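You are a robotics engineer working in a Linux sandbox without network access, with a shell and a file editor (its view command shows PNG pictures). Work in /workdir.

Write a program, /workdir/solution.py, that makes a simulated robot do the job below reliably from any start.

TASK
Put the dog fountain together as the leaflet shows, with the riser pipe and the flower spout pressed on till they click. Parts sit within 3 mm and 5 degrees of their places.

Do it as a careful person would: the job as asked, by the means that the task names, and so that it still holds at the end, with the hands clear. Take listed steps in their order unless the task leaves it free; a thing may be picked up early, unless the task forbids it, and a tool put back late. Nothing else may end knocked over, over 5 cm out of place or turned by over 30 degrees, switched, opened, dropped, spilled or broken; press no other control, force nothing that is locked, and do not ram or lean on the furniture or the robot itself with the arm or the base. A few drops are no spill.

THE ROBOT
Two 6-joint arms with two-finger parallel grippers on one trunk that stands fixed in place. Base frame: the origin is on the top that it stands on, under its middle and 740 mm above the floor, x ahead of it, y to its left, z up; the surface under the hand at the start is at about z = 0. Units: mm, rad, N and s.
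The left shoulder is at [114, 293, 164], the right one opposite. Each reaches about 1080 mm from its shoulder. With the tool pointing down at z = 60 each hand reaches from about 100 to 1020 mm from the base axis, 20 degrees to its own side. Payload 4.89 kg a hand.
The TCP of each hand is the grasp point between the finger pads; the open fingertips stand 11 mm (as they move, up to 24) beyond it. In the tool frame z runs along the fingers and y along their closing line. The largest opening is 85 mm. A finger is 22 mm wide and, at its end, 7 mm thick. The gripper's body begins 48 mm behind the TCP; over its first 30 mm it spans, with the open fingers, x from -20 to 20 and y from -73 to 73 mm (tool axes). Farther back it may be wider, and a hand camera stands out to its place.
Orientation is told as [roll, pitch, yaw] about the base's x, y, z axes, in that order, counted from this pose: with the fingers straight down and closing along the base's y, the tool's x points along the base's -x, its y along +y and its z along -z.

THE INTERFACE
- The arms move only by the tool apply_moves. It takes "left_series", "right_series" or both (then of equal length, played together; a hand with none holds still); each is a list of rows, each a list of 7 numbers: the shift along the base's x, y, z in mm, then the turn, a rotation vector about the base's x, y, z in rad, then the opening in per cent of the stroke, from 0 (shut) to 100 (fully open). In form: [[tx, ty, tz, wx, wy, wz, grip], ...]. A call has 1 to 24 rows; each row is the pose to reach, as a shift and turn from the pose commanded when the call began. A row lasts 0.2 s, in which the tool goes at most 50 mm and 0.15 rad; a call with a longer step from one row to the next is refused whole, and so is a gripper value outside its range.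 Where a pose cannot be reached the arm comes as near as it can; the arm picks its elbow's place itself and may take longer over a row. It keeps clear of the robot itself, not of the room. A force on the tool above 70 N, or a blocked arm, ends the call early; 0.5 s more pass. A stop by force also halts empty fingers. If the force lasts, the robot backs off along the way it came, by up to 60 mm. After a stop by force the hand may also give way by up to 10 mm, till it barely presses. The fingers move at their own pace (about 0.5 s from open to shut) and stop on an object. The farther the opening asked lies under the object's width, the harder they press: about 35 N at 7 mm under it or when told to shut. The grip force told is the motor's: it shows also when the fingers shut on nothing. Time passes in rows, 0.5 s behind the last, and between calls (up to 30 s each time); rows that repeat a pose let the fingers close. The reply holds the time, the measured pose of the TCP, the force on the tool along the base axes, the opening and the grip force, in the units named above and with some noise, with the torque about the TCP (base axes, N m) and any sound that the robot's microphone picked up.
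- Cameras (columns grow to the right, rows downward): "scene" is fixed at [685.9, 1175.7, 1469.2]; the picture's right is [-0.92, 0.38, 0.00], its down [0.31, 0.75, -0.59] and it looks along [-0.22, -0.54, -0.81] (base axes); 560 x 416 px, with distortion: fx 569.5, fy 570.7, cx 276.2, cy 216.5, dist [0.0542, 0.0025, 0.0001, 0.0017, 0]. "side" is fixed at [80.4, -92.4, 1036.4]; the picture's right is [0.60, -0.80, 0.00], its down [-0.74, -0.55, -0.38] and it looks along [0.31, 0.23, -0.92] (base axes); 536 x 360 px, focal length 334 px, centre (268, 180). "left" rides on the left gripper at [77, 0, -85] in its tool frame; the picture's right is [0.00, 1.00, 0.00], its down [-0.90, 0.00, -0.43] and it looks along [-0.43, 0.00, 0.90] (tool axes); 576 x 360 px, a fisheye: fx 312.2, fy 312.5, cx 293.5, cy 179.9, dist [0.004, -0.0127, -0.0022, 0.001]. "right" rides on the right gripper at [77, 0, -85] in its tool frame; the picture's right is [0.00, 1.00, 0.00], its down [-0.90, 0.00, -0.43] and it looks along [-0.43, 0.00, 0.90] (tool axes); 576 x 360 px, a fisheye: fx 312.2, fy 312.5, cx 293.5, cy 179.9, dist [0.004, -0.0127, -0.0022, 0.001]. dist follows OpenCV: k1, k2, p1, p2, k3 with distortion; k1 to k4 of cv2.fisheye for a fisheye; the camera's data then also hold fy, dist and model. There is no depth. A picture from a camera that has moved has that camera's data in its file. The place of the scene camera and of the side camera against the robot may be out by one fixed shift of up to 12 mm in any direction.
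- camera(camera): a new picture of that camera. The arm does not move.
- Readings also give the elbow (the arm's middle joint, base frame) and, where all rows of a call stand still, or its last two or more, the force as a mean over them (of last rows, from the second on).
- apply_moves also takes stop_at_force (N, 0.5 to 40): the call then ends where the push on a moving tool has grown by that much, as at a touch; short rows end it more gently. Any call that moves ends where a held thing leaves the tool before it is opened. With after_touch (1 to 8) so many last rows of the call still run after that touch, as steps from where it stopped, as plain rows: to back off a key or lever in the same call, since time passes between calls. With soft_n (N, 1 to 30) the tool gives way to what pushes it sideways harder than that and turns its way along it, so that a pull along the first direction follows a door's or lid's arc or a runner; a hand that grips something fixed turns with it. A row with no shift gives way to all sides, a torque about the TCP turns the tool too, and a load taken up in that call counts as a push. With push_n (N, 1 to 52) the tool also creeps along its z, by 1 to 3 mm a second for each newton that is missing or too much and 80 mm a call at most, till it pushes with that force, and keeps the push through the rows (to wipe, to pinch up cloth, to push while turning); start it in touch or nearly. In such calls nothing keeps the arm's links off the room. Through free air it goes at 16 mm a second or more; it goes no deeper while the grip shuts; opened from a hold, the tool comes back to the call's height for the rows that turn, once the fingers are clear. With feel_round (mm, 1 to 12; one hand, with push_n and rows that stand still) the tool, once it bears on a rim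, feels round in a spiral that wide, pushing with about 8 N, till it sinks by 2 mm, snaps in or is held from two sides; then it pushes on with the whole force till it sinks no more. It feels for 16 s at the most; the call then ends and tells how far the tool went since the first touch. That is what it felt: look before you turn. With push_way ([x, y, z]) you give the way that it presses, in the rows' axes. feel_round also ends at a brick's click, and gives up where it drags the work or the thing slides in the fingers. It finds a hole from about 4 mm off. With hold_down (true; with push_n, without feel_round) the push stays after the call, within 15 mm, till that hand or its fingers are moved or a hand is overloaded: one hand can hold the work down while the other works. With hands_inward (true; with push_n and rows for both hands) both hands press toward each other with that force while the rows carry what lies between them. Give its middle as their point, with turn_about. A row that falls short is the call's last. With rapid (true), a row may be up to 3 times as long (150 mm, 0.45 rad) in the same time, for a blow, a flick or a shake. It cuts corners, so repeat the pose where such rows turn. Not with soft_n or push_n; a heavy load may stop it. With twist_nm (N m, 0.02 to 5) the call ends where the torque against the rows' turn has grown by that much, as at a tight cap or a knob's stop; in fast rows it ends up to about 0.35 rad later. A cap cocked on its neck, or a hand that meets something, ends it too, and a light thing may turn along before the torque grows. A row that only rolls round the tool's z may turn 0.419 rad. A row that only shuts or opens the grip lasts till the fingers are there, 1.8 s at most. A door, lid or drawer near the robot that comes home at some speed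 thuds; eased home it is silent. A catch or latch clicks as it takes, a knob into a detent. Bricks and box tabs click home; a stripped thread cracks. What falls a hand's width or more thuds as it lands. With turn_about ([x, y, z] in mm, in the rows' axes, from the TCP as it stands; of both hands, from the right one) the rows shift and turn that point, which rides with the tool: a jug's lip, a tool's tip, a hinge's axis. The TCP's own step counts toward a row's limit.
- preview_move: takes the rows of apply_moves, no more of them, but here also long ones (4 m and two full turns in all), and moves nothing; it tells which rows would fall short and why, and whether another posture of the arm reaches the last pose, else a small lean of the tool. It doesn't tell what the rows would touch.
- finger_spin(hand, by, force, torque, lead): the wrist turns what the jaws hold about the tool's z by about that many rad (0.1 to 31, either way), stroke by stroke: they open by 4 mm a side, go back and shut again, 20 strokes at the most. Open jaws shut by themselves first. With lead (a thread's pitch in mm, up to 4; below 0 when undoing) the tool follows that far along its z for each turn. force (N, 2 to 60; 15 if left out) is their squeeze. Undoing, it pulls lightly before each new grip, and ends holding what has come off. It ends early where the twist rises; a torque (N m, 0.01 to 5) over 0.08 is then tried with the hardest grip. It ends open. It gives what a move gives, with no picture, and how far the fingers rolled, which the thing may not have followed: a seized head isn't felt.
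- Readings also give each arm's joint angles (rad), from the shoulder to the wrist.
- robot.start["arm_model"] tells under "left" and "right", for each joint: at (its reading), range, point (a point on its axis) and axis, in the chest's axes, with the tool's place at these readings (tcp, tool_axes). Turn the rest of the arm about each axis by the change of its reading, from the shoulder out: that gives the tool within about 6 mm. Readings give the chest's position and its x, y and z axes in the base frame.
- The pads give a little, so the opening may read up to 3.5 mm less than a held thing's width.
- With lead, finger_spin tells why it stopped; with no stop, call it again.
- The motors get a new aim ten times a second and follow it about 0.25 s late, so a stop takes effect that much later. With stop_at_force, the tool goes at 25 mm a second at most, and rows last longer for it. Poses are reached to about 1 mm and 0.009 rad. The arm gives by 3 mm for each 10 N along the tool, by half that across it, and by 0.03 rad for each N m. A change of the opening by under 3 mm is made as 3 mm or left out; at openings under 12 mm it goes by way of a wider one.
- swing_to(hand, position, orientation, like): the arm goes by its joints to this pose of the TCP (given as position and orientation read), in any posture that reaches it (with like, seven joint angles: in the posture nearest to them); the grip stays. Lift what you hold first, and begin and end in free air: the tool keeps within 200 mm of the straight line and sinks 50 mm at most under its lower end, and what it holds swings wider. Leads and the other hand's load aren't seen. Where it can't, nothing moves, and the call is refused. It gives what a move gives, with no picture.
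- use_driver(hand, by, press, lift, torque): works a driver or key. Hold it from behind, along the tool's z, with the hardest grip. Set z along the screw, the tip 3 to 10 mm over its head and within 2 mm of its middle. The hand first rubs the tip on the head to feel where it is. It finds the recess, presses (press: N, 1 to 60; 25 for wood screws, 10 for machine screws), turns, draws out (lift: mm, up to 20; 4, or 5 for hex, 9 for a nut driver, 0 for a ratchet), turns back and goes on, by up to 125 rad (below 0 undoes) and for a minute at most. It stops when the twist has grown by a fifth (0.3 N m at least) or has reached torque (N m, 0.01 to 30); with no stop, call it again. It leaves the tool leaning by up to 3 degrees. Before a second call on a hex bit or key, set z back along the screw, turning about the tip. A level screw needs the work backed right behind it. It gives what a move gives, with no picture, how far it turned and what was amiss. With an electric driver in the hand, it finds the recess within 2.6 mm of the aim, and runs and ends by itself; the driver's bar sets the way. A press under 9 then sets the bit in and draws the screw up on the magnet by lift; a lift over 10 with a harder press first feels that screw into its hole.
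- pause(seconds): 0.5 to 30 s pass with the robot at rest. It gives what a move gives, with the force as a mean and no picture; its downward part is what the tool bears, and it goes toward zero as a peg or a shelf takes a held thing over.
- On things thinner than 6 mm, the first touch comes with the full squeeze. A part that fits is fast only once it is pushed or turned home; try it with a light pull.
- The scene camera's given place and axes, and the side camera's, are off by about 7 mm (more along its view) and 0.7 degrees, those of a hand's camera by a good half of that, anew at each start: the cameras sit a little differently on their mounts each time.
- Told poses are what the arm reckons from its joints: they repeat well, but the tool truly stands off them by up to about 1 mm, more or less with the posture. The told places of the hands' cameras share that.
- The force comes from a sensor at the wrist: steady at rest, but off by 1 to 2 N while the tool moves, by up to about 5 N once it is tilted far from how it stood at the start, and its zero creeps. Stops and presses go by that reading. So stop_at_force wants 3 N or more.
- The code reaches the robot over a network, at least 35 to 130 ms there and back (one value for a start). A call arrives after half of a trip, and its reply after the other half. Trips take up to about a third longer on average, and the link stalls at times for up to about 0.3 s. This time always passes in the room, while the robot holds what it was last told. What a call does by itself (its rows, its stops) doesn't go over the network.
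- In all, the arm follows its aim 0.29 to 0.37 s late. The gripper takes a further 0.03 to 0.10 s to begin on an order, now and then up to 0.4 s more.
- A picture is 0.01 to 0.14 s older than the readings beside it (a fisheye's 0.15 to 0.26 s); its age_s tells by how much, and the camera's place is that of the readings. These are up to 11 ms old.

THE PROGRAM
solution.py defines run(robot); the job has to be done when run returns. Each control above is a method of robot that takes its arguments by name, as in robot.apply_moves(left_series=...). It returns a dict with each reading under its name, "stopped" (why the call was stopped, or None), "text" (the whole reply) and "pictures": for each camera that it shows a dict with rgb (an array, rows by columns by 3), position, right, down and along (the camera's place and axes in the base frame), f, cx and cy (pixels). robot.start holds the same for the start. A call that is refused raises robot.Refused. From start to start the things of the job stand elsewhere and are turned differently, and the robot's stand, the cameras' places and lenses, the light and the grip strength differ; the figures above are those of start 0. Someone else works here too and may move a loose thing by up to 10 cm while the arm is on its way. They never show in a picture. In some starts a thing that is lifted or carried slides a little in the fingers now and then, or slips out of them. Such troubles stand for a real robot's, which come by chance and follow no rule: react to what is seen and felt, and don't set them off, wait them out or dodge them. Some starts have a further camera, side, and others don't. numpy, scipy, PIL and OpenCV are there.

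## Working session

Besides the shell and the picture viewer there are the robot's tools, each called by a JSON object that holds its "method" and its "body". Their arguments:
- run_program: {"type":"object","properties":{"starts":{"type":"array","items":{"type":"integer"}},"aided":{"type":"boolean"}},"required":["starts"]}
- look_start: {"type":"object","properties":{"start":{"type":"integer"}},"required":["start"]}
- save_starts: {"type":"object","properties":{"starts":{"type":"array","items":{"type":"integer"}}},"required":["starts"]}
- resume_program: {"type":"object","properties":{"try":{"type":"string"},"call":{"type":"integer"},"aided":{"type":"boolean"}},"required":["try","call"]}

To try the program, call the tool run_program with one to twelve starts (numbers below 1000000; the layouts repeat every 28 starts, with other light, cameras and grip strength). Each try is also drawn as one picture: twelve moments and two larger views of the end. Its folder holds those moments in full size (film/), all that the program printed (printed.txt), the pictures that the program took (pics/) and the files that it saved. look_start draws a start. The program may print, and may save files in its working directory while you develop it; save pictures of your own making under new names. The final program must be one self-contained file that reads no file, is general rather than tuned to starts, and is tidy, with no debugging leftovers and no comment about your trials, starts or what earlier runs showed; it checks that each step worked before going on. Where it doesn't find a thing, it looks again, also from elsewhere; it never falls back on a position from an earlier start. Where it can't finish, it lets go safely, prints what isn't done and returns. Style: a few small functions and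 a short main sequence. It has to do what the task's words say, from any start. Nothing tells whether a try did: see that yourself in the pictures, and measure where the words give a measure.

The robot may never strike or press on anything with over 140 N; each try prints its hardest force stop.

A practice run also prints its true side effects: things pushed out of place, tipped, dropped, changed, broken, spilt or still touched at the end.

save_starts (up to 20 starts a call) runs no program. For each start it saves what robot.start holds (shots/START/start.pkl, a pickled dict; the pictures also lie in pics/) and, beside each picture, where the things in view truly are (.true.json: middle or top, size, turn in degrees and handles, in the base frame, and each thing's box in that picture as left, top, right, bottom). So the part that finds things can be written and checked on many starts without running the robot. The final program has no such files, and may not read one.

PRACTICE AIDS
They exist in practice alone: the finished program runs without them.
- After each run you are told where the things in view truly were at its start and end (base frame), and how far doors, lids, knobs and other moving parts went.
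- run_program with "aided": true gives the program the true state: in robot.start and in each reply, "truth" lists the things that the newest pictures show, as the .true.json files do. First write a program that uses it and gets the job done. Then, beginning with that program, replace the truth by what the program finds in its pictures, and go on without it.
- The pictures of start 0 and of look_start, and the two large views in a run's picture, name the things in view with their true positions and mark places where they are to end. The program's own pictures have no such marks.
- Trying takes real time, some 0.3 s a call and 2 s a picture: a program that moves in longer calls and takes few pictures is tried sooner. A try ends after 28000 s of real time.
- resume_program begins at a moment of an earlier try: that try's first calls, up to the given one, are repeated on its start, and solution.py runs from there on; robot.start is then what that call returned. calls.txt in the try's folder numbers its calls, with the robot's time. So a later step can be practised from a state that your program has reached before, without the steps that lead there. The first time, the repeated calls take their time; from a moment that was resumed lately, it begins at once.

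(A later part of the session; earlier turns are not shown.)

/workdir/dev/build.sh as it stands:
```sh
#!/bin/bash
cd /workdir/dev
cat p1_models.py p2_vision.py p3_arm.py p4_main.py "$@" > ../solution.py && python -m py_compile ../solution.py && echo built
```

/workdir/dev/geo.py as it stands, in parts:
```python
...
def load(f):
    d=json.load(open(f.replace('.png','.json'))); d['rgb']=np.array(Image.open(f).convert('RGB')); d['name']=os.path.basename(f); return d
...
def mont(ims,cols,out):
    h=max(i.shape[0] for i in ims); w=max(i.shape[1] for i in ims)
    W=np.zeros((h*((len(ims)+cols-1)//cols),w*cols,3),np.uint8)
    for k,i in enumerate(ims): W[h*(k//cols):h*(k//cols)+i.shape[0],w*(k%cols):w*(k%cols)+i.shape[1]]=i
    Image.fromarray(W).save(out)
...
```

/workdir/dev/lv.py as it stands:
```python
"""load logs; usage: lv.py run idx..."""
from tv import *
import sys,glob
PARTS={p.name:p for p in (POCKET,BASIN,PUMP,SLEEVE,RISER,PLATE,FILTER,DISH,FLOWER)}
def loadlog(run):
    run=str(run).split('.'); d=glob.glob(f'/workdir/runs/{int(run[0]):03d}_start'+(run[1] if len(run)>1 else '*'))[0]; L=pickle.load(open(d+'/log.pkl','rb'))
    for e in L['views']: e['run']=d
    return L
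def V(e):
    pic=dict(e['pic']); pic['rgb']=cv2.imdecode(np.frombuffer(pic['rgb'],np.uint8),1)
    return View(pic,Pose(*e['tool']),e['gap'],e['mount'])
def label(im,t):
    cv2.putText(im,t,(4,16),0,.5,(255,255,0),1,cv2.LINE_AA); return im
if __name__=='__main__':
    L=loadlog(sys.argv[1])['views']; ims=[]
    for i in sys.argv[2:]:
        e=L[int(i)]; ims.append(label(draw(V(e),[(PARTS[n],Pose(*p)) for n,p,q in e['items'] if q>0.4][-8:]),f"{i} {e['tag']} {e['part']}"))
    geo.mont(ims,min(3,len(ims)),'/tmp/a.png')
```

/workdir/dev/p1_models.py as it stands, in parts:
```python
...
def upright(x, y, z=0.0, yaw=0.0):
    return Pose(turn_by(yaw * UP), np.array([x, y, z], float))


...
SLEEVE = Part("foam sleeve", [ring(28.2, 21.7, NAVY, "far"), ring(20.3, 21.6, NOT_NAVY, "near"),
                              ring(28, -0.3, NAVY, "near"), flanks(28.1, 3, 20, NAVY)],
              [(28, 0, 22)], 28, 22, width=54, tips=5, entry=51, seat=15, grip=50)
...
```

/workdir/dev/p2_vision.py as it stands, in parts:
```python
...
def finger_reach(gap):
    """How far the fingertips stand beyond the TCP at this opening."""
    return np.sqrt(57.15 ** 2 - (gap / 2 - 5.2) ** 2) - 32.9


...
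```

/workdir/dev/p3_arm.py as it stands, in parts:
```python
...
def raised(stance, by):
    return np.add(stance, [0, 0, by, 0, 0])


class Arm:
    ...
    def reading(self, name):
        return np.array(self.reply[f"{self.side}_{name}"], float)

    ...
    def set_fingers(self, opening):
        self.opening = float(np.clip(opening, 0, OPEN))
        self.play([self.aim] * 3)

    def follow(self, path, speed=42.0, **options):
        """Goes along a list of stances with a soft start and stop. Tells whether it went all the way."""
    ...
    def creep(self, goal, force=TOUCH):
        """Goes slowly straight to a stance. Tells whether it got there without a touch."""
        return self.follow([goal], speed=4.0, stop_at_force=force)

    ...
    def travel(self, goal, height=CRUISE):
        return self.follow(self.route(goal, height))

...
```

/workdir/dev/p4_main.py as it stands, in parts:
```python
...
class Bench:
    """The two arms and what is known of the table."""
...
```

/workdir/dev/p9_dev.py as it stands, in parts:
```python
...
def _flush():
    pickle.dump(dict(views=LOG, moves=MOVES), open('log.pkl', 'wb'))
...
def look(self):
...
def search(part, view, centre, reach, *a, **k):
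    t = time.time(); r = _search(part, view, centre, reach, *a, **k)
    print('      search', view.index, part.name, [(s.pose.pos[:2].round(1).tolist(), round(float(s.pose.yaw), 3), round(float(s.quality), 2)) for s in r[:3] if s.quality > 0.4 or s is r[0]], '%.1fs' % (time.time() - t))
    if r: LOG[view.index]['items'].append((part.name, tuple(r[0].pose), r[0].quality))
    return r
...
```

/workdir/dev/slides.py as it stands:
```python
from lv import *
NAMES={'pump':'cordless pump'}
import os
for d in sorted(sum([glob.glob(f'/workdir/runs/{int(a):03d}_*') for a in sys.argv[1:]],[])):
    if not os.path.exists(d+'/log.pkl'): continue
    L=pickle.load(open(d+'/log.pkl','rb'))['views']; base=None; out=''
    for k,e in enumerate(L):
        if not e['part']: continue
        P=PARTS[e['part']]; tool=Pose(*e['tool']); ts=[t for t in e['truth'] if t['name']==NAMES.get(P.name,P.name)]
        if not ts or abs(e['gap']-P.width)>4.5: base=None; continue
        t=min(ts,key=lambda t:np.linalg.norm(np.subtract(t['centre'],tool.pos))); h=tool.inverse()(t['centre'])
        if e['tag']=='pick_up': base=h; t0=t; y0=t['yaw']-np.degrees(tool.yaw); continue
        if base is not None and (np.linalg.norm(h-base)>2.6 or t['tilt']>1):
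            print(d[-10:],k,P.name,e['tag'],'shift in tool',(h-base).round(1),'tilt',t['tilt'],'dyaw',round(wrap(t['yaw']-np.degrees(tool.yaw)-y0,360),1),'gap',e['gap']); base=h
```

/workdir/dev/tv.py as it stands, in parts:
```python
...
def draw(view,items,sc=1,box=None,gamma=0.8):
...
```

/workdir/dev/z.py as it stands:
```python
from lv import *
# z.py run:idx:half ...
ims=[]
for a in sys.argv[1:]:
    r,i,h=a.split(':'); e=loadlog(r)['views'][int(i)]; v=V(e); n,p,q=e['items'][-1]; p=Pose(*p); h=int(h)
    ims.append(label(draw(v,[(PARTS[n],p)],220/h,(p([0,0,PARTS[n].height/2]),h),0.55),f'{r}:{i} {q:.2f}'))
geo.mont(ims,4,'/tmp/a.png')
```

```bash
cd /workdir/runs; for s in 1 2 4 7 8 11 10 12; do echo "### $s"; awk '/===== foam/{f=1} /===== riser/{f=0} /last_seen/{f=0} f' 010_start$s/printed.txt | grep -v search | cut -c1-230 | sed 's/; the commanded pose.*//' | head -24; done
```

```text
### 1
===== foam sleeve
 [57] look 21 pick_up left t=107.4 at [426.8 553.8  90.2   0.   -0. ] gap 85.2 [([427.0, 553.0, 11.0], -55.0, 0, [0.0, 22.0])]
 [60] look 22 pick_up left t=112.3 at [426.7 553.2  24.8   0.   -0. ] gap 68.4 [([427.0, 553.0, 11.0], -55.0, 0, [0.0, 22.0])]
      fit foam sleeve [426.63 553.05   0.  ] yaw -0.000 tilt 0.000 q 1.00 in hand [ 0.12 -0.15 24.8 ] -0.002
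 [64] look 23 sight_fountain left t=119.1 at [253.  143.1 149.8   0.   -0. ] gap 50.8 [([254.0, 143.0, 136.0], -55.0, 0, [125.0, 147.0])]
      in hand [ 0.   -0.43  0.43] 0.51 [0.16 0.47 0.51 0.2  0.1  0.08 0.06 0.05 0.05 0.   0.04]
 [66] look 24 put_in left t=120.7 at [253.1 143.6  87.4   0.   -0. ] gap 50.8 [([254.0, 144.0, 73.0], -55.0, 0, [62.0, 84.0])]
      in hand [ 0.   -0.72  0.56] 0.44 [0.18 0.41 0.44 0.16 0.04 0.08 0.06 0.06 0.01 0.04 0.02]
 [68] move t=124.4 {'stop_at_force': 6.0} at [254.1 143.1  59.3   0.   -0. ] gap 55.2 F [-0.2  0.2 -0.6] ['stopped in row 9 (left hand): touch']
   stopped over the seat by 19.63 off [ 1.24 -0.47]
 [69] look 25 lower_in left t=124.4 at [254.1 143.1  59.3   0.   -0. ] gap 55.2 [([255.0, 143.0, 47.0], -55.0, 4, [34.0, 60.0])]
      in hand [-0.    0.46  1.44] 0.75 [0.47 0.75 0.71 0.23 0.23 0.22 0.16 0.19 0.17 0.13 0.17]
 [70] move t=134.4 {'push_n': 9, 'feel_round': 3, 'push_way': [0, 0, -1]} at [252.3  141.    36.5    0.01  -0.01] gap 55.6 F [-1.   0.6  2.2] ['the left tool went since the first touch: [-0.5, -2.6, -1.8]', 'stopped in row 2 (left
   felt round to [-0.36 -1.35 -2.16]
 [74] look 26 install left t=138.8 at [252.6  140.8  101.2    0.01  -0.01] gap 85.2 [([253.0, 141.0, 26.0], -52.0, 0, [15.0, 37.0])]
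      fit foam sleeve [252.71 141.22  14.79] yaw 1.571 tilt 0.000 q 1.00 in hand [ 0.83 -0.79 86.4 ] -0.011
   check [ 0.28 -1.72 -0.21] 1.0
### 2
===== foam sleeve
 [72] look 23 pick_up left t=112.6 at [445.1 517.1  90.1  -0.   -0. ] gap 85.3 [([442.0, 517.0, 11.0], -78.0, 0, [0.0, 22.0])]
 [75] look 24 pick_up left t=117.4 at [444.  516.8  24.5  -0.   -0. ] gap 68.4 [([442.0, 517.0, 11.0], -78.0, 0, [0.0, 22.0])]
      fit foam sleeve [443.69 516.64   0.  ] yaw -0.000 tilt 0.000 q 1.00 in hand [ 0.36 -0.09 24.5 ] -0.002
 [80] look 25 pick_up left t=122.0 at [443.7 516.5  90.   -0.   -0. ] gap 68.8 [([442.0, 517.0, 11.0], -77.0, 0, [0.0, 22.0])]
 [83] look 26 pick_up left t=127.0 at [444.1 516.5  24.6  -0.   -0. ] gap 68.8 [([442.0, 517.0, 11.0], -77.0, 0, [0.0, 22.0])]
      fit foam sleeve [443.77 516.25   0.  ] yaw -0.000 tilt 0.000 q 1.00 in hand [ 0.38 -0.18 24.6 ] -0.002
 [88] look 27 pick_up left t=131.6 at [443.6 516.5  89.9  -0.   -0. ] gap 68.0 [([442.0, 517.0, 11.0], -76.0, 0, [0.0, 22.0])]
 [91] look 28 pick_up left t=136.5 at [443.5 516.5  24.7  -0.   -0. ] gap 68.0 [([442.0, 517.0, 11.0], -76.0, 0, [0.0, 22.0])]
      fit foam sleeve [443.72 515.95   0.  ] yaw -0.000 tilt 0.000 q 1.00 in hand [-0.17 -0.47 24.7 ] -0.002
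 [96] look 29 pick_up left t=140.9 at [443.5 516.1  89.5  -0.   -0. ] gap 68.4 [([442.0, 516.0, 11.0], -75.0, 0, [0.0, 22.0])]
 [99] look 30 pick_up left t=145.8 at [444.8 516.1  24.7  -0.   -0. ] gap 68.4 [([442.0, 516.0, 11.0], -75.0, 0, [0.0, 22.0])]
      fit foam sleeve [443.97 515.62   0.  ] yaw -0.000 tilt 0.000 q 1.00 in hand [ 0.88 -0.41 24.7 ] -0.002
 [100] move t=147.5 {} at [444.8 516.1  24.5  -0.   -0. ] gap 51.1 F [ 0.7  1.1 -0.1] ['stopped in row 3 (left hand): the held thing left the tool
 [103] look 31 sight_fountain left t=152.4 at [276.8 141.5 149.4  -0.    0. ] gap 50.8 [([275.0, 142.0, 133.0], -75.0, 0, [122.0, 144.0])]
      in hand [ 0.   -0.43 -3.54] 0.68 [0.11 0.16 0.23 0.68 0.68 0.53 0.31 0.16 0.08 0.09 0.07]
 [105] look 32 put_in left t=154.1 at [277.3 141.3  91.1  -0.    0. ] gap 50.8 [([275.0, 142.0, 73.0], -75.0, 0, [62.0, 84.0])]
      in hand [ 0.   -0.24 -4.65] 0.65 [0.14 0.13 0.15 0.25 0.65 0.63 0.35 0.17 0.09 0.07 0.06]
   stopped over the seat by -3.45 off [0.23 0.19]
 [111] look 33 install left t=163.8 at [276.8 141.5 105.8   0.    0. ] gap 85.3 [([276.0, 142.0, 26.0], -75.0, 0, [15.0, 37.0])]
      fit foam sleeve [276.9  140.83  14.5 ] yaw 1.571 tilt 0.000 q 1.00 in hand [-0.28 -0.21 91.3 ] 0.002
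   check [ 0.58 -0.44 -0.5 ] 1.0
### 4
===== foam sleeve
 [63] look 21 pick_up left t=113.4 at [363.8 562.3  90.1   0.    0. ] gap 85.3 [([362.0, 561.0, 11.0], -80.0, 0, [0.0, 22.0])]
 [66] look 22 pick_up left t=118.4 at [362.7 559.6  25.2   0.   -0. ] gap 68.3 [([362.0, 561.0, 11.0], -80.0, 0, [0.0, 22.0])]
      fit foam sleeve [362.15 560.05   0.  ] yaw -0.000 tilt 0.000 q 0.99 in hand [ 0.6   0.45 25.2 ] -0.002
 [71] look 23 pick_up left t=123.5 at [361.8 560.2  90.3   0.   -0. ] gap 68.3 [([362.0, 560.0, 11.0], -78.0, 0, [0.0, 22.0])]
 [74] look 24 pick_up left t=128.7 at [361.8 558.9  24.8   0.   -0. ] gap 68.3 [([362.0, 560.0, 11.0], -78.0, 0, [0.0, 22.0])]
      fit foam sleeve [362.14 558.68   0.  ] yaw -0.000 tilt 0.000 q 0.99 in hand [-0.29 -0.22 24.8 ] -0.002
 [75] move t=130.2 {} at [361.8 558.7  24.9   0.    0. ] gap 51.3 F [ 0.4  0.6 -0.1] ['stopped in row 3 (left hand): the held thing left the tool
 [78] look 25 sight_fountain left t=135.2 at [283.6 141.4 150.1   0.    0. ] gap 50.7 [([284.0, 142.0, 136.0], -75.0, 0, [125.0, 147.0])]
      in hand [-0.    0.24 -0.61] 0.66 [0.17 0.24 0.66 0.66 0.08 0.08 0.12 0.04 0.01 0.03 0.04]
 [80] look 26 put_in left t=136.9 at [284.4 142.3  88.5   0.    0. ] gap 50.7 [([285.0, 142.0, 75.0], -75.0, 0, [64.0, 86.0])]
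      in hand [-0.    0.17 -0.59] 0.58 [0.19 0.47 0.58 0.58 0.3  0.09 0.03 0.05 0.04 0.05 0.05]
   stopped over the seat by -3.89 off [-0.01  0.15]
 [86] look 27 install left t=146.5 at [284.  142.1 102.1   0.   -0. ] gap 85.3 [([284.0, 142.0, 26.0], -75.0, 0, [15.0, 37.0])]
      fit foam sleeve [285.19 141.19  14.  ] yaw 1.571 tilt 0.000 q 1.00 in hand [-1.01 -0.92 88.11] -0.002
   check [ 0.77 -0.95 -1.  ] 1.0
### 7
===== foam sleeve
 [57] look 21 pick_up left t=108.6 at [406.  572.8  90.3   0.    0. ] gap 85.1 [([406.0, 571.0, 11.0], -77.0, 0, [0.0, 22.0])]
 [60] look 22 pick_up left t=113.5 at [405.1 571.6  25.2   0.    0. ] gap 68.3 [([421.0, 668.0, 11.0], -74.0, 0, [0.0, 22.0])]
      fit foam sleeve [404.69 571.75   0.  ] yaw -0.000 tilt 0.000 q 0.04 in hand [ 0.36  0.28 25.2 ] 0.002
 [63] look 23 pick_up left t=115.1 at [405.  571.5  90.    0.    0. ] gap 68.3 [([421.0, 668.0, 11.0], -74.0, 0, [0.0, 22.0])]
 [66] look 24 pick_up left t=117.9 at [419.6 669.5  90.2   0.    0. ] gap 85.1 [([421.0, 668.0, 11.0], -74.0, 0, [0.0, 22.0])]
 [69] look 25 pick_up left t=122.9 at [420.  669.3  25.    0.    0. ] gap 68.3 [([421.0, 668.0, 11.0], -74.0, 0, [0.0, 22.0])]
      fit foam sleeve [419.97 668.66   0.  ] yaw -0.000 tilt 0.000 q 1.00 in hand [-0.01 -0.57 25.  ] 0.002
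 [73] look 26 sight_fountain left t=130.0 at [258.  144.3 149.9   0.    0. ] gap 51.5 [([259.0, 144.0, 131.0], -75.0, 0, [120.0, 143.0])]
      in hand [ 0.   -0.12 -3.47] 0.64 [0.14 0.19 0.25 0.64 0.64 0.61 0.16 0.1  0.14 0.11 0.1 ]
 [75] look 27 put_in left t=131.7 at [258.2 144.3  91.4   0.    0. ] gap 50.8 [([259.0, 144.0, 71.0], -75.0, 0, [60.0, 82.0])]
      in hand [ 0.   -0.05 -5.1 ] 0.64 [0.12 0.19 0.18 0.31 0.64 0.63 0.26 0.23 0.11 0.11 0.06]
   stopped over the seat by -2.2 off [-0.01 -0.22]
 [81] look 28 install left t=141.3 at [257.8 144.6 107.3   0.    0. ] gap 85.1 [([259.0, 144.0, 26.0], -75.0, 0, [15.0, 37.0])]
      fit foam sleeve [258.05 144.99  14.46] yaw 1.571 tilt 0.000 q 1.00 in hand [-0.44  0.67 92.84] 0.002
   check [ 0.44  0.73 -0.54] 1.0
### 8
===== foam sleeve
 [57] look 21 pick_up left t=109.8 at [397.3 548.1  89.7  -0.    0. ] gap 85.3 [([398.0, 546.0, 11.0], -99.0, 0, [0.0, 22.0])]
 [60] look 22 pick_up left t=114.8 at [397.7 545.6  25.4  -0.    0. ] gap 68.5 [([398.0, 546.0, 11.0], -99.0, 0, [0.0, 22.0])]
      fit foam sleeve [397.45 545.69   0.  ] yaw -0.000 tilt 0.000 q 0.99 in hand [ 0.25  0.26 25.4 ] 0.000
 [64] look 23 sight_fountain left t=121.6 at [292.7 145.7 150.2  -0.    0. ] gap 50.8 [([293.0, 146.0, 136.0], -100.0, 0, [125.0, 147.0])]
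      in hand [-0.   -0.16  0.09] 0.54 [0.13 0.42 0.54 0.5  0.03 0.04 0.04 0.   0.   0.03 0.02]
 [66] look 24 put_in left t=123.3 at [293.1 145.7  88.6  -0.    0. ] gap 50.8 [([293.0, 146.0, 74.0], -100.0, 0, [63.0, 85.0])]
      in hand [-0.   -0.23 -0.3 ] 0.62 [0.13 0.19 0.62 0.61 0.05 0.07 0.05 0.   0.   0.01 0.01]
 [68] move t=127.1 {'stop_at_force': 6.0} at [293.2 145.5  53.   -0.    0. ] gap 52.1 F [0.7 0.3 1. ] ['stopped in row 9 (left hand): the held thing left the tool
 [71] look 25 install left t=129.9 at [292.7 145.8  93.4  -0.    0. ] gap 84.8 [([293.0, 146.0, 26.0], -104.0, 0, [15.0, 37.0])]
 [74] look 26 pick_up left t=131.5 at [292.8 145.7  89.9  -0.    0. ] gap 84.8 [([293.0, 146.0, 26.0], -104.0, 0, [15.0, 37.0])]
### 11
===== foam sleeve
 [73] look 21 pick_up left t=114.7 at [240.3  554.5   90.9    0.61   0.12] gap 85.2 [([241.0, 553.0, 11.0], -113.0, 0, [0.0, 22.0])]
 [76] look 22 pick_up left t=119.7 at [242.3  554.5   26.1    0.61   0.12] gap 68.5 [([241.0, 553.0, 11.0], -113.0, 0, [0.0, 22.0])]
      fit foam sleeve [240.76 552.84   0.  ] yaw -0.000 tilt 0.000 q 1.00 in hand [-0.88 -0.48 26.18] 0.118
 [77] move t=122.1 {} at [242.3  554.6   26.6    0.61   0.12] gap 51.1 F [0.3 0.4 0.3] ['stopped in row 3 (left hand): the held thing left the tool
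 [80] look 23 sight_fountain left t=127.6 at [291.9  141.3  151.6    0.     0.12] gap 50.5 [([290.0, 141.0, 136.0], -147.0, 0, [125.0, 147.0])]
      in hand [-0.    0.25 -0.95] 0.52 [0.23 0.21 0.49 0.52 0.22 0.06 0.   0.   0.01 0.03 0.  ]
 [82] look 24 put_in left t=129.3 at [292.5  141.1   90.4    0.     0.12] gap 50.5 [([291.0, 141.0, 74.0], -147.0, 0, [63.0, 86.0])]
      in hand [-0.    0.12 -0.89] 0.48 [0.14 0.28 0.48 0.48 0.2  0.04 0.   0.   0.   0.01 0.03]
 [84] move t=133.3 {'stop_at_force': 6.0} at [292.4  141.2   59.3    0.     0.12] gap 55.5 F [ 0.3  0.5 -0.5] ['stopped in row 10 (left hand): touch']
   stopped over the seat by 16.75 off [0.03 0.23]
 [85] look 25 lower_in left t=133.3 at [292.4  141.2   59.3    0.     0.12] gap 55.5 [([291.0, 141.0, 48.0], -147.0, 4, [34.0, 61.0])]
      in hand [ 0.   -0.02  3.25] 0.78 [0.77 0.78 0.27 0.22 0.15 0.12 0.09 0.09 0.09 0.08 0.08]
 [86] move t=147.5 {'push_n': 9, 'feel_round': 3, 'push_way': [0, 0, -1]} at [292.4  143.6   34.8   -0.02   0.12] gap 55.5 F [ 1.9 -1.5  0.8] ['the left tool went since the first touch: [-0.1, 2.4, -2.9]', 'stopped in row 2 (left 
   felt round to [ 0.07  2.06 -3.55]
 [90] look 26 install left t=152.2 at [292.2  143.4   99.6   -0.02   0.12] gap 85.2 [([291.0, 143.0, 26.0], -145.0, 0, [15.0, 37.0])]
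      fit foam sleeve [290.29 142.66  14.73] yaw 1.571 tilt 0.000 q 1.00 in hand [-8.19  0.4  84.5 ] 0.119
   check [ 0.09  1.6  -0.27] 1.0
### 10
===== foam sleeve
 [60] look 21 pick_up left t=107.3 at [382.7  552.6   90.1    0.     0.01] gap 85.1 [([385.0, 552.0, 11.0], -90.0, 0, [0.0, 22.0])]
 [63] look 22 pick_up left t=112.1 at [385.1  550.3   24.8    0.     0.01] gap 68.4 [([385.0, 552.0, 11.0], -90.0, 0, [0.0, 22.0])]
      fit foam sleeve [384.68 551.08   0.  ] yaw -0.000 tilt 0.000 q 0.99 in hand [ 0.27  0.83 24.8 ] 0.006
 [67] look 23 sight_fountain left t=118.8 at [307.7  128.3  149.5    0.     0.01] gap 50.8 [([308.0, 128.0, 136.0], -90.0, 0, [125.0, 147.0])]
      in hand [-0.    0.79  0.38] 0.57 [0.17 0.51 0.57 0.15 0.03 0.07 0.05 0.01 0.01 0.01 0.01]
 [69] look 24 put_in left t=120.4 at [308.2  128.2   88.6    0.     0.01] gap 50.8 [([308.0, 128.0, 74.0], -90.0, 0, [63.0, 86.0])]
      in hand [-0.    0.61 -0.36] 0.58 [0.21 0.21 0.58 0.56 0.12 0.05 0.04 0.01 0.   0.03 0.  ]
 [71] move t=124.4 {'stop_at_force': 6.0} at [307.7  127.9   52.8    0.     0.01] gap 51.1 F [-0.2  0.2  0.7] ['stopped in row 9 (left hand): the held thing left the tool
 [74] look 25 install left t=127.2 at [307.7  128.3   92.5    0.     0.01] gap 85.1 [([308.0, 126.0, 40.0], -86.0, 18, [20.0, 61.0])]
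 [77] look 26 pick_up left t=128.5 at [307.   128.7   89.6    0.     0.01] gap 85.1 [([308.0, 126.0, 40.0], -86.0, 18, [20.0, 61.0])]
### 12
===== foam sleeve
 [54] look 21 pick_up left t=108.6 at [465.1 508.7  90.1   0.    0. ] gap 85.2 [([464.0, 508.0, 11.0], -89.0, 0, [0.0, 22.0])]
 [57] look 22 pick_up left t=113.6 at [466.1 507.1  24.9   0.    0. ] gap 68.4 [([464.0, 508.0, 11.0], -89.0, 0, [0.0, 22.0])]
      fit foam sleeve [465.09 507.32   0.  ] yaw -0.000 tilt 0.000 q 0.99 in hand [ 1.01  0.22 24.9 ] 0.000
 [61] look 23 sight_fountain left t=120.2 at [289.7 144.  150.6   0.    0. ] gap 50.8 [([288.0, 144.0, 136.0], -89.0, 0, [125.0, 147.0])]
      in hand [-0.    0.16 -1.18] 0.62 [0.1  0.17 0.6  0.62 0.35 0.05 0.04 0.01 0.03 0.04 0.  ]
 [63] look 24 put_in left t=121.9 at [289.2 143.1  89.5   0.   -0. ] gap 50.8 [([288.0, 144.0, 75.0], -89.0, 0, [64.0, 86.0])]
      in hand [-0.    0.53 -1.15] 0.59 [0.11 0.17 0.58 0.59 0.12 0.09 0.04 0.05 0.01 0.01 0.02]
 [65] move t=126.2 {'stop_at_force': 6.0} at [289.9 143.2  40.8   0.    0. ] gap 50.8 F [-0.6  1.5  1.3] ['stopped in row 12 (left hand): the held thing left the tool
 [68] look 25 install left t=129.0 at [289.4 143.6  80.5   0.    0. ] gap 85.2 [([289.0, 141.0, 40.0], -88.0, 17, [21.0, 59.0])]
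 [71] look 26 pick_up left t=130.6 at [289.6 143.9  89.3   0.    0. ] gap 85.2 [([289.0, 141.0, 40.0], -88.0, 17, [21.0, 59.0])]
```

```bash
cd /workdir/runs; grep -h "MOVED\|thud" 010_*/printed.txt | cut -c1-200; cd ../dev; python slides.py 10; awk '/mount/{c++} c>=2' ../runs/010_start3/printed.txt | head -40 | cut -c1-200
```

```text
   !! MOVED fountain basin [254.0, 129.0, 39.0] [171.0, 158.0, 37.0] 0
 [143] move t=225.8 {} at [171.7 157.6 149.7  -0.    0. ] gap 85.1 F [ 0.8  0.6 -0.5] ['heard: thud']
   mount [-0.52  1.4  -3.57  2.03  4.36  4.98] [171.84 158.81   0.  ] [0.89, 1.0, 0.95, 0.98, 0.89, 0.88, 0.93] [([171.0, 158.0, 39.0], -84.0, 0, [0.0, 78.0])]
 [33] look 15 calibrate left t=2.3 at [369.8  460.   320.    -0.     0.45] gap 85.1 
 [35] look 16 calibrate left t=48.7 at [369.8  169.9  319.9   -0.     0.45] gap 85.1 
      search 16 basin [([172.3, 157.1], -0.0, 0.62)] 4.1s
 [37] look 17 calibrate left t=52.0 at [172.4 157.8 175.   -0.   -0. ] gap 85.1 
 [39] look 18 calibrate left t=55.5 at [172.9 187.2 174.8  -1.3   0. ] gap 85.1 
 [41] look 19 calibrate left t=58.9 at [222.6  87.3 189.7  -0.    0.4] gap 85.1 
 [43] look 20 calibrate left t=60.8 at [192.4 157.4 105.4  -0.   -0. ] gap 85.1 
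 [45] look 21 calibrate left t=62.9 at [172.3 227.  174.8  -0.   -0. ] gap 85.1 
 [47] look 22 calibrate left t=66.3 at [171.8 127.2 175.1   1.3   0. ] gap 85.1 
   mount [-2.26 -2.66 -1.38 -4.75  4.78  4.8 ] [171.2  157.43   0.  ] [0.63, 0.98, 0.98, 0.98, 0.84, 0.99, 0.97] [([171.0, 158.0, 39.0], -84.0, 0, [0.0, 78.0])]
 [49] look 23 calibrate left t=69.9 at [269.9   59.8  319.9   -0.     0.45] gap 85.1 
      search 23 basin [([171.6, 157.0], -0.0, 1.0)] 3.4s
 [51] look 24 calibrate left t=72.8 at [171.9 156.8 174.8  -0.    0. ] gap 85.1 
 [53] look 25 calibrate left t=76.2 at [171.1 186.7 174.9  -1.3   0. ] gap 85.1 
 [55] look 26 calibrate left t=79.7 at [221.7  86.9 190.4  -0.    0.4] gap 85.1 
 [57] look 27 calibrate left t=81.5 at [191.6 156.8 105.3  -0.    0. ] gap 85.1 
 [59] look 28 calibrate left t=83.6 at [171.9 226.7 174.4  -0.    0. ] gap 85.1 
 [61] look 29 calibrate left t=87.1 at [172.   127.3  175.3    1.29  -0.  ] gap 85.1 
   mount [-2.01 -2.42 -1.4  -4.56  4.17  5.64] [171.31 157.66   0.  ] [0.96, 0.99, 0.97, 0.98, 0.86, 0.99, 0.94] [([171.0, 158.0, 39.0], -84.0, 0, [0.0, 78.0])]
      search 1 drinking dish [([274.5, -93.8], -0.0, 0.93), ([251.8, 146.5], -0.0, 0.44), ([258.4, 157.0], -0.0, 0.41)] 3.5s
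      search 1 filter plate [([241.0, 356.8], 0.927, 0.3)] 60.8s
      search 15 filter plate [([269.4, 384.9], 1.874, 0.83)] 57.1s
      search 1 carbon filter [([414.7, 87.2], 2.761, 0.88), ([435.3, 280.7], -0.077, 0.8), ([421.9, 70.0], 1.181, 0.76)] 32.1s
      search 1 foam sleeve [([159.2, 197.8], -0.0, 0.29)] 1.9s
      search 15 foam sleeve [([450.8, 506.9], -0.0, 1.0)] 2.1s
      search 1 flower spout [([383.4, -261.9], -0.039, 1.0)] 14.1s
      search 1 pump [([257.3, 122.8], -0.0, 0.47), ([116.0, 349.5], -0.0, 0.42), ([128.3, 363.2], -0.0, 0.42)] 2.5s
      search 15 pump [([228.6, 552.4], -0.0, 0.9), ([448.8, 505.9], -0.0, 0.71)] 2.2s
      search 1 riser pipe [([205.8, -246.6], -0.0, 0.85), ([399.1, 73.4], -0.0, 0.66), ([380.5, -255.1], -0.0, 0.49)] 2.8s
===== pump
 [67] look 30 pick_up left t=122.0 at [230.2  553.3   98.4    0.6    0.12] gap 85.1 [([228.0, 553.0, 21.0], -86.0, 0, [0.0, 42.0])]
      search 30 pump [([228.7, 552.2], -0.0, 0.88)] 0.0s
 [70] look 31 pick_up left t=127.1 at [230.7  553.6   33.6    0.6    0.12] gap 54.4 [([228.0, 553.0, 21.0], -86.0, 0, [0.0, 42.0])]
      fit pump [228.95 552.27   0.  ] yaw -0.000 tilt 0.000 q 0.81 in hand [-1.84 -0.23 33.62] 0.120
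 [74] look 32 sight_fountain left t=134.4 at [172.2  158.1  159.5    0.     0.12] gap 39.6 [([170.0, 158.0, 146.0], -120.0, 0, [125.0, 167.0])]
      in hand [ 0.   -0.29 -0.46] 0.92 [0.22 0.92 0.9  0.9  0.2  0.27 0.23 0.2  0.3  0.25 0.22]
      search 32 basin [([171.3, 157.7], -0.0, 1.0)] 0.0s
 [76] look 33 put_in left t=136.4 at [172.8  158.9   61.4    0.     0.12] gap 39.6 [([171.0, 159.0, 48.0], -120.0, 0, [27.0, 70.0])]
      in hand [ 0.   -0.84 -0.21] 0.85 [0.18 0.8  0.85 0.84 0.2  0.23 0.22 0.23 0.22 0.3  0.22]
```

```bash
cd /workdir/dev; python z.py 10.4:24:110 10.4:25:110 10.4:26:110 10.4:27:90 10.1:25:110 10.10:25:110 10.10:26:110 10.3:50:110 2>&1 | tail -3; cat > t7.py <<'E'
from lv import *
ims=[]
for a in sys.argv[1:]:
    r,i,h=a.split(':'); e=loadlog(r)['views'][int(i)]; v=V(e); h=int(h)
    t=[t for t in e['truth'] if 'sleeve' in t['name']][0]
    ims.append(label(draw(v,[],220/h,(np.array(t['centre']),h),0.55),f'{r}:{i}'))
geo.mont(ims,4,'/tmp/a.png')
E
python t7.py 10.4:24:110 10.4:25:110 10.4:26:110 10.4:27:90 10.1:25:110 10.10:25:110 10.10:26:110 10.3:50:70
```

```text
    r,i,h=a.split(':'); e=loadlog(r)['views'][int(i)]; v=V(e); n,p,q=e['items'][-1]; p=Pose(*p); h=int(h)
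                                                                     ~~~~~~~~~~^^^^
IndexError: list index out of range
```

View /tmp/a.png

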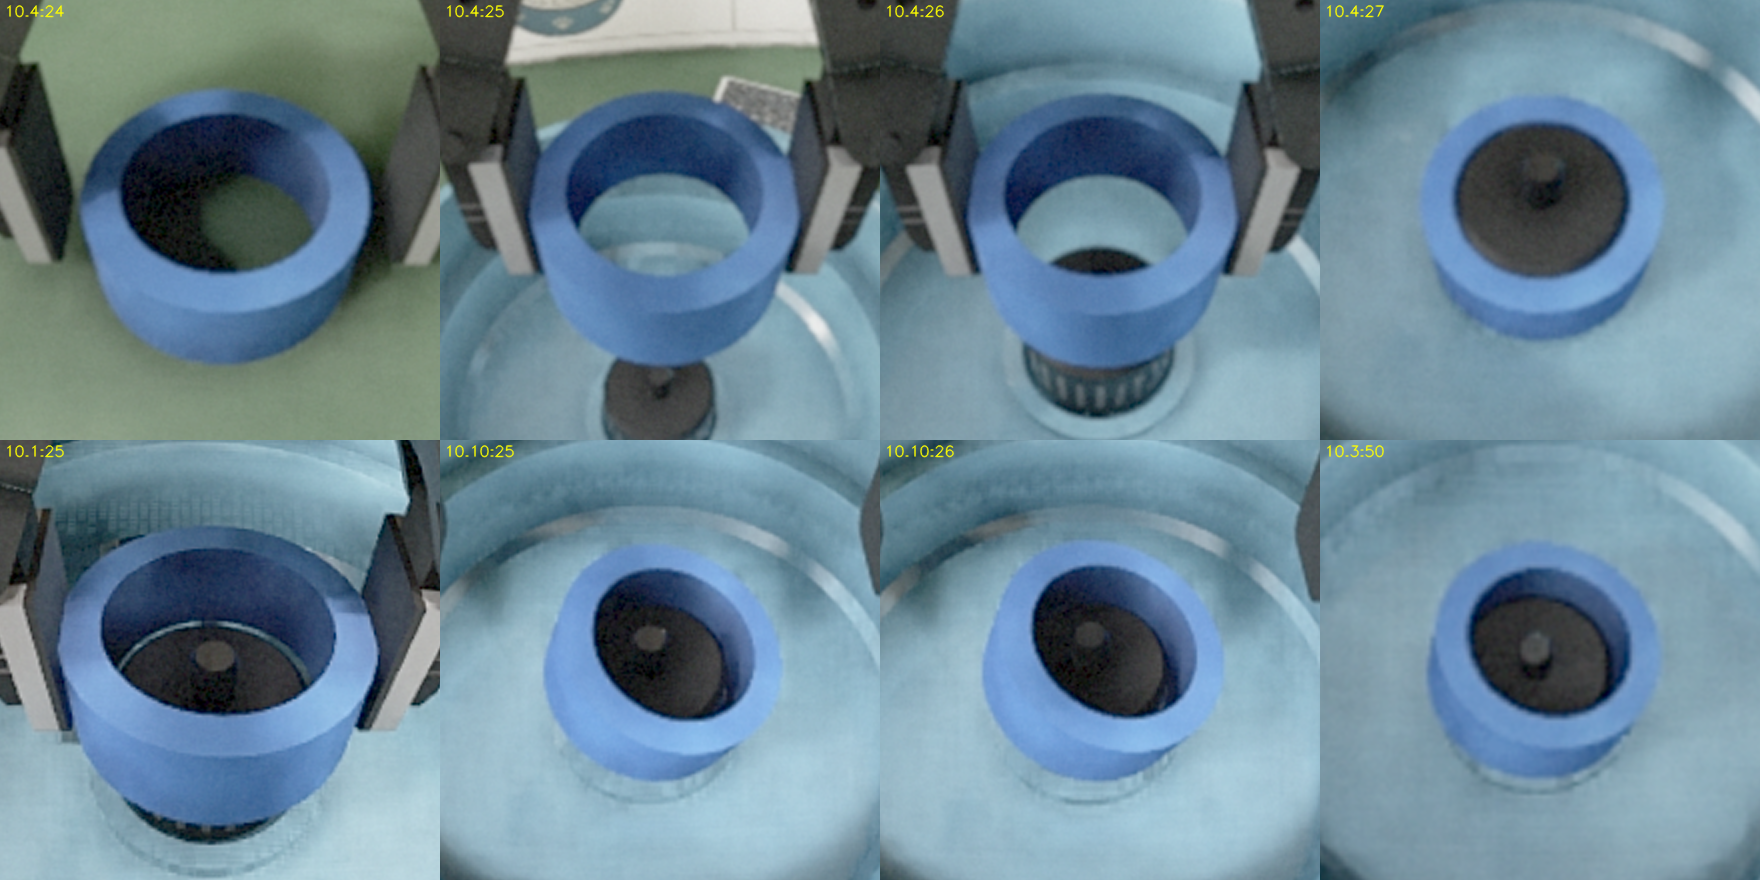

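```bash
cd /workdir/runs/010_start4; sed -n 55,66p calls.txt | cut -c1-200; grep -n "mount\|check" printed.txt | head -4; grep -n "install" printed.txt | head -2; cd ../../dev
cat > x_harness.py <<'E'


def resumed(robot, mounts, fountain):
    for name in ('camera', 'apply_moves', 'preview_move', 'pause', 'swing_to'):
        def wrapped(_f=getattr(robot, name), _n=name, **k):
            CALLS[0] += 1
            r = _f(**k)
            if _n == 'camera': TRUTH[0] = r.get('truth', [])
            return r
        setattr(robot, name, wrapped)
    if 'arm_model' not in robot.start:
        robot.start['arm_model'] = {'left': {'point': [[60, 420, 0]]}, 'right': {'point': [[60, -420, 0]]}}
    bench = Bench(robot)
    for arm, m in zip(bench.arms, mounts): arm.mount = np.array(m) * [1, 1, 1, 1e-3, 1e-3, 1e-3]
    bench.fountain = upright(*fountain)
    return bench
E
python - <<'E'
import pickle
s=pickle.load(open('/workdir/shots/0/start.pkl','rb')); print(s['arm_model']['left']['point'], s.keys())
E
```

```text
55 102.8 s apply_moves
56 104.6 s apply_moves
57 106.1 s apply_moves
58 107.7 s apply_moves
59 109.2 s apply_moves
60 109.3 s camera
61 109.4 s preview_move
62 113.4 s apply_moves
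63 113.5 s camera
64 114.8 s apply_moves
65 118.4 s apply_moves
66 118.5 s camera
10:   mount [-0.63  4.69  8.29 -2.34 -2.39 -9.62] [285.57 143.06   0.  ] [0.81, 1.0, 1.0, 0.97, 0.82, 0.96, 0.95] [([284.0, 143.0, 39.0], -95.0, 0, [0.0, 78.0])]
20:   mount [ 0.5   0.47 -6.27  1.25 -0.49  0.28] [284.46 142.12   0.  ] [0.95, 0.98, 1.0, 0.98, 0.88, 0.98, 0.99] [([284.0, 143.0, 39.0], -95.0, 0, [0.0, 78.0])]
48:   check [ 1.61 -0.26 -0.87] 0.68
67:   check [ 0.77 -0.95 -1.  ] 1.0
46: [60] look 20 install left t=109.2 at [290.   142.7  110.     0.     0.36] gap 85.3 [([285.0, 143.0, 30.0], -164.0, 0, [9.0, 51.0])]
65: [86] look 27 install left t=146.5 at [284.  142.1 102.1   0.   -0. ] gap 85.3 [([284.0, 142.0, 26.0], -75.0, 0, [15.0, 37.0])]
[[60.0, 420.0, 0.0], [114.2, 293.1, 0.0], [114.2, 293.1, 0.0], [122.3, 439.0, 420.1], [477.7, 590.6, 354.0], [527.6, 473.8, 354.0], [619.4, 513.1, 253.9]] dict_keys(['stopped', 'text', 'clock', 'left_position', 'left_orientation', 'left_ft_force', 'left_ft_torque', 'left_finger_gap', 'left_grasp_force', 'left_joint angles', 'left_elbow', 'right_position', 'right_orientation', 'right_ft_force', 'right_ft_torque', 'right_finger_gap', 'right_grasp_force', 'right_joint angles', 'right_elbow', 'chest position', 'chest axes', 'pictures', 'arm_model'])
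```

```bash
cd /workdir/dev; cat > x1.py <<'E'


def run(robot):
    bench = resumed(robot, [[0.5, 0.47, -6.27, 1.25, -0.49, 0.28], [-0.63, 4.69, 8.29, -2.34, -2.39, -9.62]], (284.46, 142.12))
    arm = bench.arms[0]; CUR[0] = 'foam sleeve'
    try:
        arm.travel([362, 561, 90, 0, 0])
        pose = search(SLEEVE, arm.look(), (362, 561), 15)[0].pose
        arm.creep([*pose.pos[:2], 25, 0, 0])
        for o in (57, 54, 51, 48, 45, 70):
            arm.set_fingers(o); print('open', o, arm.gap, arm.reading('grasp_force')); 
            if o == 45: arm.look()
        arm.follow([raised(arm.aim, 65)])
        pose = search(SLEEVE, arm.look(), (362, 561), 15)[0].pose
        arm.opening = 18
        g = np.array([pose.pos[0], pose.pos[1] - 22.5, 12 + finger_reach(10), 0, 0])
        arm.follow([raised(g, 25)]); arm.creep(g); arm.look()
        for o in (14, 10, 7, 4):
            arm.set_fingers(o); print('open', o, arm.gap, arm.reading('grasp_force')); arm.look()
        arm.follow([raised(g, 88)]); arm.look()
        arm.travel([284.4, 142.1 - 22.5, g[2] + 125, 0, 0]); arm.look()
        arm.follow([[284.4, 142.1 - 22.5, g[2] + 55, 0, 0]]); arm.look()
    finally:
        _flush()
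E
./build.sh p9_dev.py x_harness.py x1.py
```

```text
built
```

{"method": "resume_program", "body": {"try": "010_start4", "call": 60, "aided": true}}

```text
start 4: the program ran to its end; ended at 146 s after 29 calls; force stops 0; side effects: df foam is still touched; picture: runs/011_start4/film.png
truly, at the start (base frame, mm): fountain basin middle [284.0, 143.0, 39.0], turned -95.0 degrees; cordless pump middle [154.0, 560.0, 21.0], turned -112.0 degrees; foam sleeve middle [362.0, 561.0, 11.0], turned -80.0 degrees; filter plate middle [295.0, 385.0, 11.0], turned -70.0 degrees; carbon filter middle [452.0, 325.0, 9.0], turned 10.0 degrees; carbon filter middle [446.0, 83.0, 9.0], turned -18.0 degrees; drinking dish middle [273.0, -92.0, 11.0], turned -89.0 degrees; riser pipe middle [275.0, -251.0, 33.0], turned 149.0 degrees; flower spout middle [440.0, -269.0, 17.0], turned -169.0 degrees; leaflet middle [618.0, 110.0, 133.0], turned -83.0 degrees
truly, at the end (base frame, mm): fountain basin middle [284.0, 143.0, 39.0], turned -95.0 degrees; cordless pump middle [285.0, 143.0, 30.0], turned -164.0 degrees; foam sleeve middle [284.0, 142.0, 66.0], turned -76.0 degrees; filter plate middle [295.0, 385.0, 11.0], turned -70.0 degrees; carbon filter middle [452.0, 325.0, 9.0], turned 10.0 degrees; carbon filter middle [446.0, 83.0, 9.0], turned -18.0 degrees; drinking dish middle [273.0, -92.0, 11.0], turned -89.0 degrees; riser pipe middle [275.0, -251.0, 33.0], turned 149.0 degrees; flower spout middle [440.0, -269.0, 17.0], turned -169.0 degrees; leaflet middle [618.0, 110.0, 133.0], turned -83.0 degrees; clay flowerpot middle [675.0, -410.0, 44.0], turned 180.0 degrees
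 [2] look 0 run left t=113.3 at [362.   561.    89.9    0.     0.01] gap 85.3 [([362.0, 561.0, 11.0], -80.0, 0, [0.0, 22.0])]
      search 0 foam sleeve [([362.2, 560.0], -0.0, 0.98)] 0.1s
open 57 57.1 0.0
open 54 54.4 0.0
open 51 50.7 1.9
open 48 48.3 2.4
open 45 45.2 3.7
 [9] look 1 run left t=125.4 at [362.2 559.8  25.4   0.    0. ] gap 45.2 [([360.0, 560.0, 11.0], -75.0, 0, [0.0, 22.0])]
open 70 70.0 0.0
 [12] look 2 run left t=128.6 at [362.2 559.7  89.6   0.    0. ] gap 70.0 [([360.0, 560.0, 11.0], -75.0, 0, [0.0, 22.0])]
      search 2 foam sleeve [([360.9, 559.0], -0.0, 0.99)] 0.0s
 [15] look 3 run left t=132.6 at [361.2 536.8  36.4   0.    0. ] gap 17.7 [([360.0, 560.0, 11.0], -75.0, 0, [0.0, 22.0])]
open 14 13.6 0.0
 [17] look 4 run left t=134.1 at [361.2 536.8  36.4   0.    0. ] gap 13.6 [([360.0, 560.0, 11.0], -75.0, 0, [0.0, 22.0])]
open 10 9.5 0.7
 [19] look 5 run left t=135.5 at [361.2 536.8  36.4   0.    0. ] gap 9.5 [([361.0, 559.0, 11.0], -76.0, 0, [0.0, 22.0])]
open 7 6.8 13.0
 [21] look 6 run left t=137.2 at [361.2 536.8  36.4   0.    0. ] gap 6.8 [([361.0, 559.0, 11.0], -76.0, 1, [0.0, 23.0])]
open 4 6.8 11.7
 [23] look 7 run left t=138.6 at [361.2 536.8  36.4   0.    0. ] gap 6.8 [([361.0, 559.0, 11.0], -76.0, 0, [0.0, 23.0])]
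 [25] look 8 run left t=140.5 at [360.8 536.1 124.1   0.    0. ] gap 6.5 [([361.0, 559.0, 99.0], -76.0, 0, [88.0, 110.0])]
 [27] look 9 run left t=144.1 at [283.9 119.3 161.3   0.    0. ] gap 6.5 [([284.0, 142.0, 136.0], -76.0, 0, [125.0, 148.0])]
 [29] look 10 run left t=145.8 at [283.8 119.5  91.2   0.   -0. ] gap 6.5 [([284.0, 142.0, 66.0], -76.0, 1, [55.0, 78.0])]
```

```bash
cd /workdir/dev; python t7.py 11.4:1:110 11.4:3:120 11.4:5:120 11.4:6:120 11.4:7:120 11.4:8:120 11.4:9:120 11.4:10:120
```

```text
(no output)
```

View /tmp/a.png

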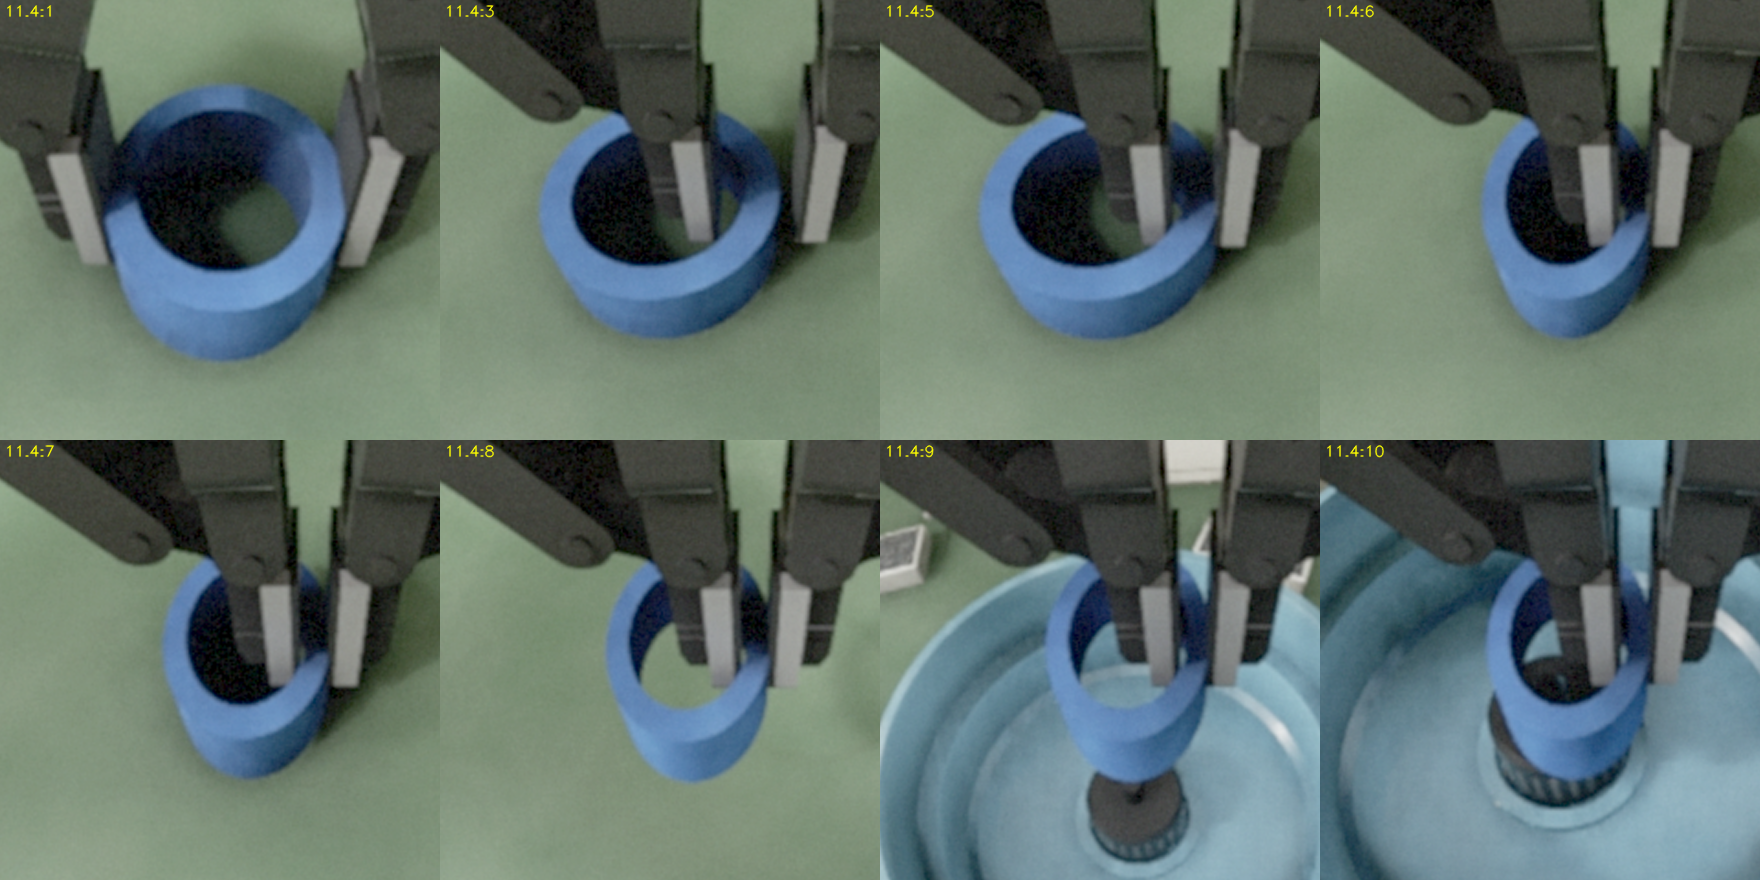

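```bash
cd /workdir/dev; tail -3 ../runs/011_start4/calls.txt; cat > x1.py <<'E'


def run(robot):
    bench = resumed(robot, [[0.5, 0.47, -6.27, 1.25, -0.49, 0.28], [-0.63, 4.69, 8.29, -2.34, -2.39, -9.62]], (284.46, 142.12))
    arm = bench.arms[0]; CUR[0] = 'foam sleeve'
    arm.opening = 4
    try:
        for z in (38, 34, 30, 27):
            ok = arm.creep([284.4, 142.5 - 22.5, 36.4 + z, 0, 0], 4); print(z, ok, arm.reading('ft_force'), arm.reading('grasp_force')); arm.look()
            if not ok: break
        arm.set_fingers(14); arm.look()
        arm.follow([raised(arm.aim, 50)]); arm.look()
    finally:
        _flush()
E
./build.sh p9_dev.py x_harness.py x1.py
```

```text
87 144.2 s camera
88 145.8 s apply_moves
89 145.9 s camera
built
```

{"method": "resume_program", "body": {"try": "011_start4", "call": 89, "aided": true}}

```text
start 4: the program ran to its end; ended at 153 s after 8 calls; force stops 0; side effects: none; picture: runs/012_start4/film.png
truly, at the start (base frame, mm): fountain basin middle [284.0, 143.0, 39.0], turned -95.0 degrees; cordless pump middle [154.0, 560.0, 21.0], turned -112.0 degrees; foam sleeve middle [362.0, 561.0, 11.0], turned -80.0 degrees; filter plate middle [295.0, 385.0, 11.0], turned -70.0 degrees; carbon filter middle [452.0, 325.0, 9.0], turned 10.0 degrees; carbon filter middle [446.0, 83.0, 9.0], turned -18.0 degrees; drinking dish middle [273.0, -92.0, 11.0], turned -89.0 degrees; riser pipe middle [275.0, -251.0, 33.0], turned 149.0 degrees; flower spout middle [440.0, -269.0, 17.0], turned -169.0 degrees; leaflet middle [618.0, 110.0, 133.0], turned -83.0 degrees
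truly, at the end (base frame, mm): fountain basin middle [284.0, 143.0, 39.0], turned -95.0 degrees; cordless pump middle [285.0, 143.0, 30.0], turned -164.0 degrees; foam sleeve middle [285.0, 134.0, 40.0], turned -72.0 degrees; filter plate middle [295.0, 385.0, 11.0], turned -70.0 degrees; carbon filter middle [452.0, 325.0, 9.0], turned 10.0 degrees; carbon filter middle [446.0, 83.0, 9.0], turned -18.0 degrees; drinking dish middle [273.0, -92.0, 11.0], turned -89.0 degrees; riser pipe middle [275.0, -251.0, 33.0], turned 149.0 degrees; flower spout middle [440.0, -269.0, 17.0], turned -169.0 degrees; leaflet middle [618.0, 110.0, 133.0], turned -83.0 degrees; clay flowerpot middle [675.0, -410.0, 44.0], turned 180.0 degrees
38 True [ 0.  -0.4  3.2] 11.3
 [2] look 0 run left t=148.0 at [284.3 120.1  74.9  -0.   -0. ] gap 6.5 [([285.0, 143.0, 50.0], -76.0, 1, [38.0, 62.0])]
 [3] move t=149.6 {'stop_at_force': 4} at [284.5 119.6  73.4  -0.   -0. ] gap 6.8 F [0.3 0.6 1.8] ['stopped in row 4 (left hand): touch']
34 False [0.3 0.6 1.8] 11.5
 [4] look 1 run left t=149.6 at [284.5 119.6  73.4  -0.   -0. ] gap 6.8 [([285.0, 142.0, 50.0], -76.0, 4, [37.0, 63.0])]
 [6] look 2 run left t=151.2 at [284.5 119.6  73.4  -0.   -0. ] gap 13.9 [([285.0, 134.0, 40.0], -72.0, 36, [11.0, 69.0])]
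 [8] look 3 run left t=152.9 at [284.6 119.6 122.8  -0.   -0. ] gap 13.9 [([285.0, 134.0, 40.0], -72.0, 36, [11.0, 69.0])]
```

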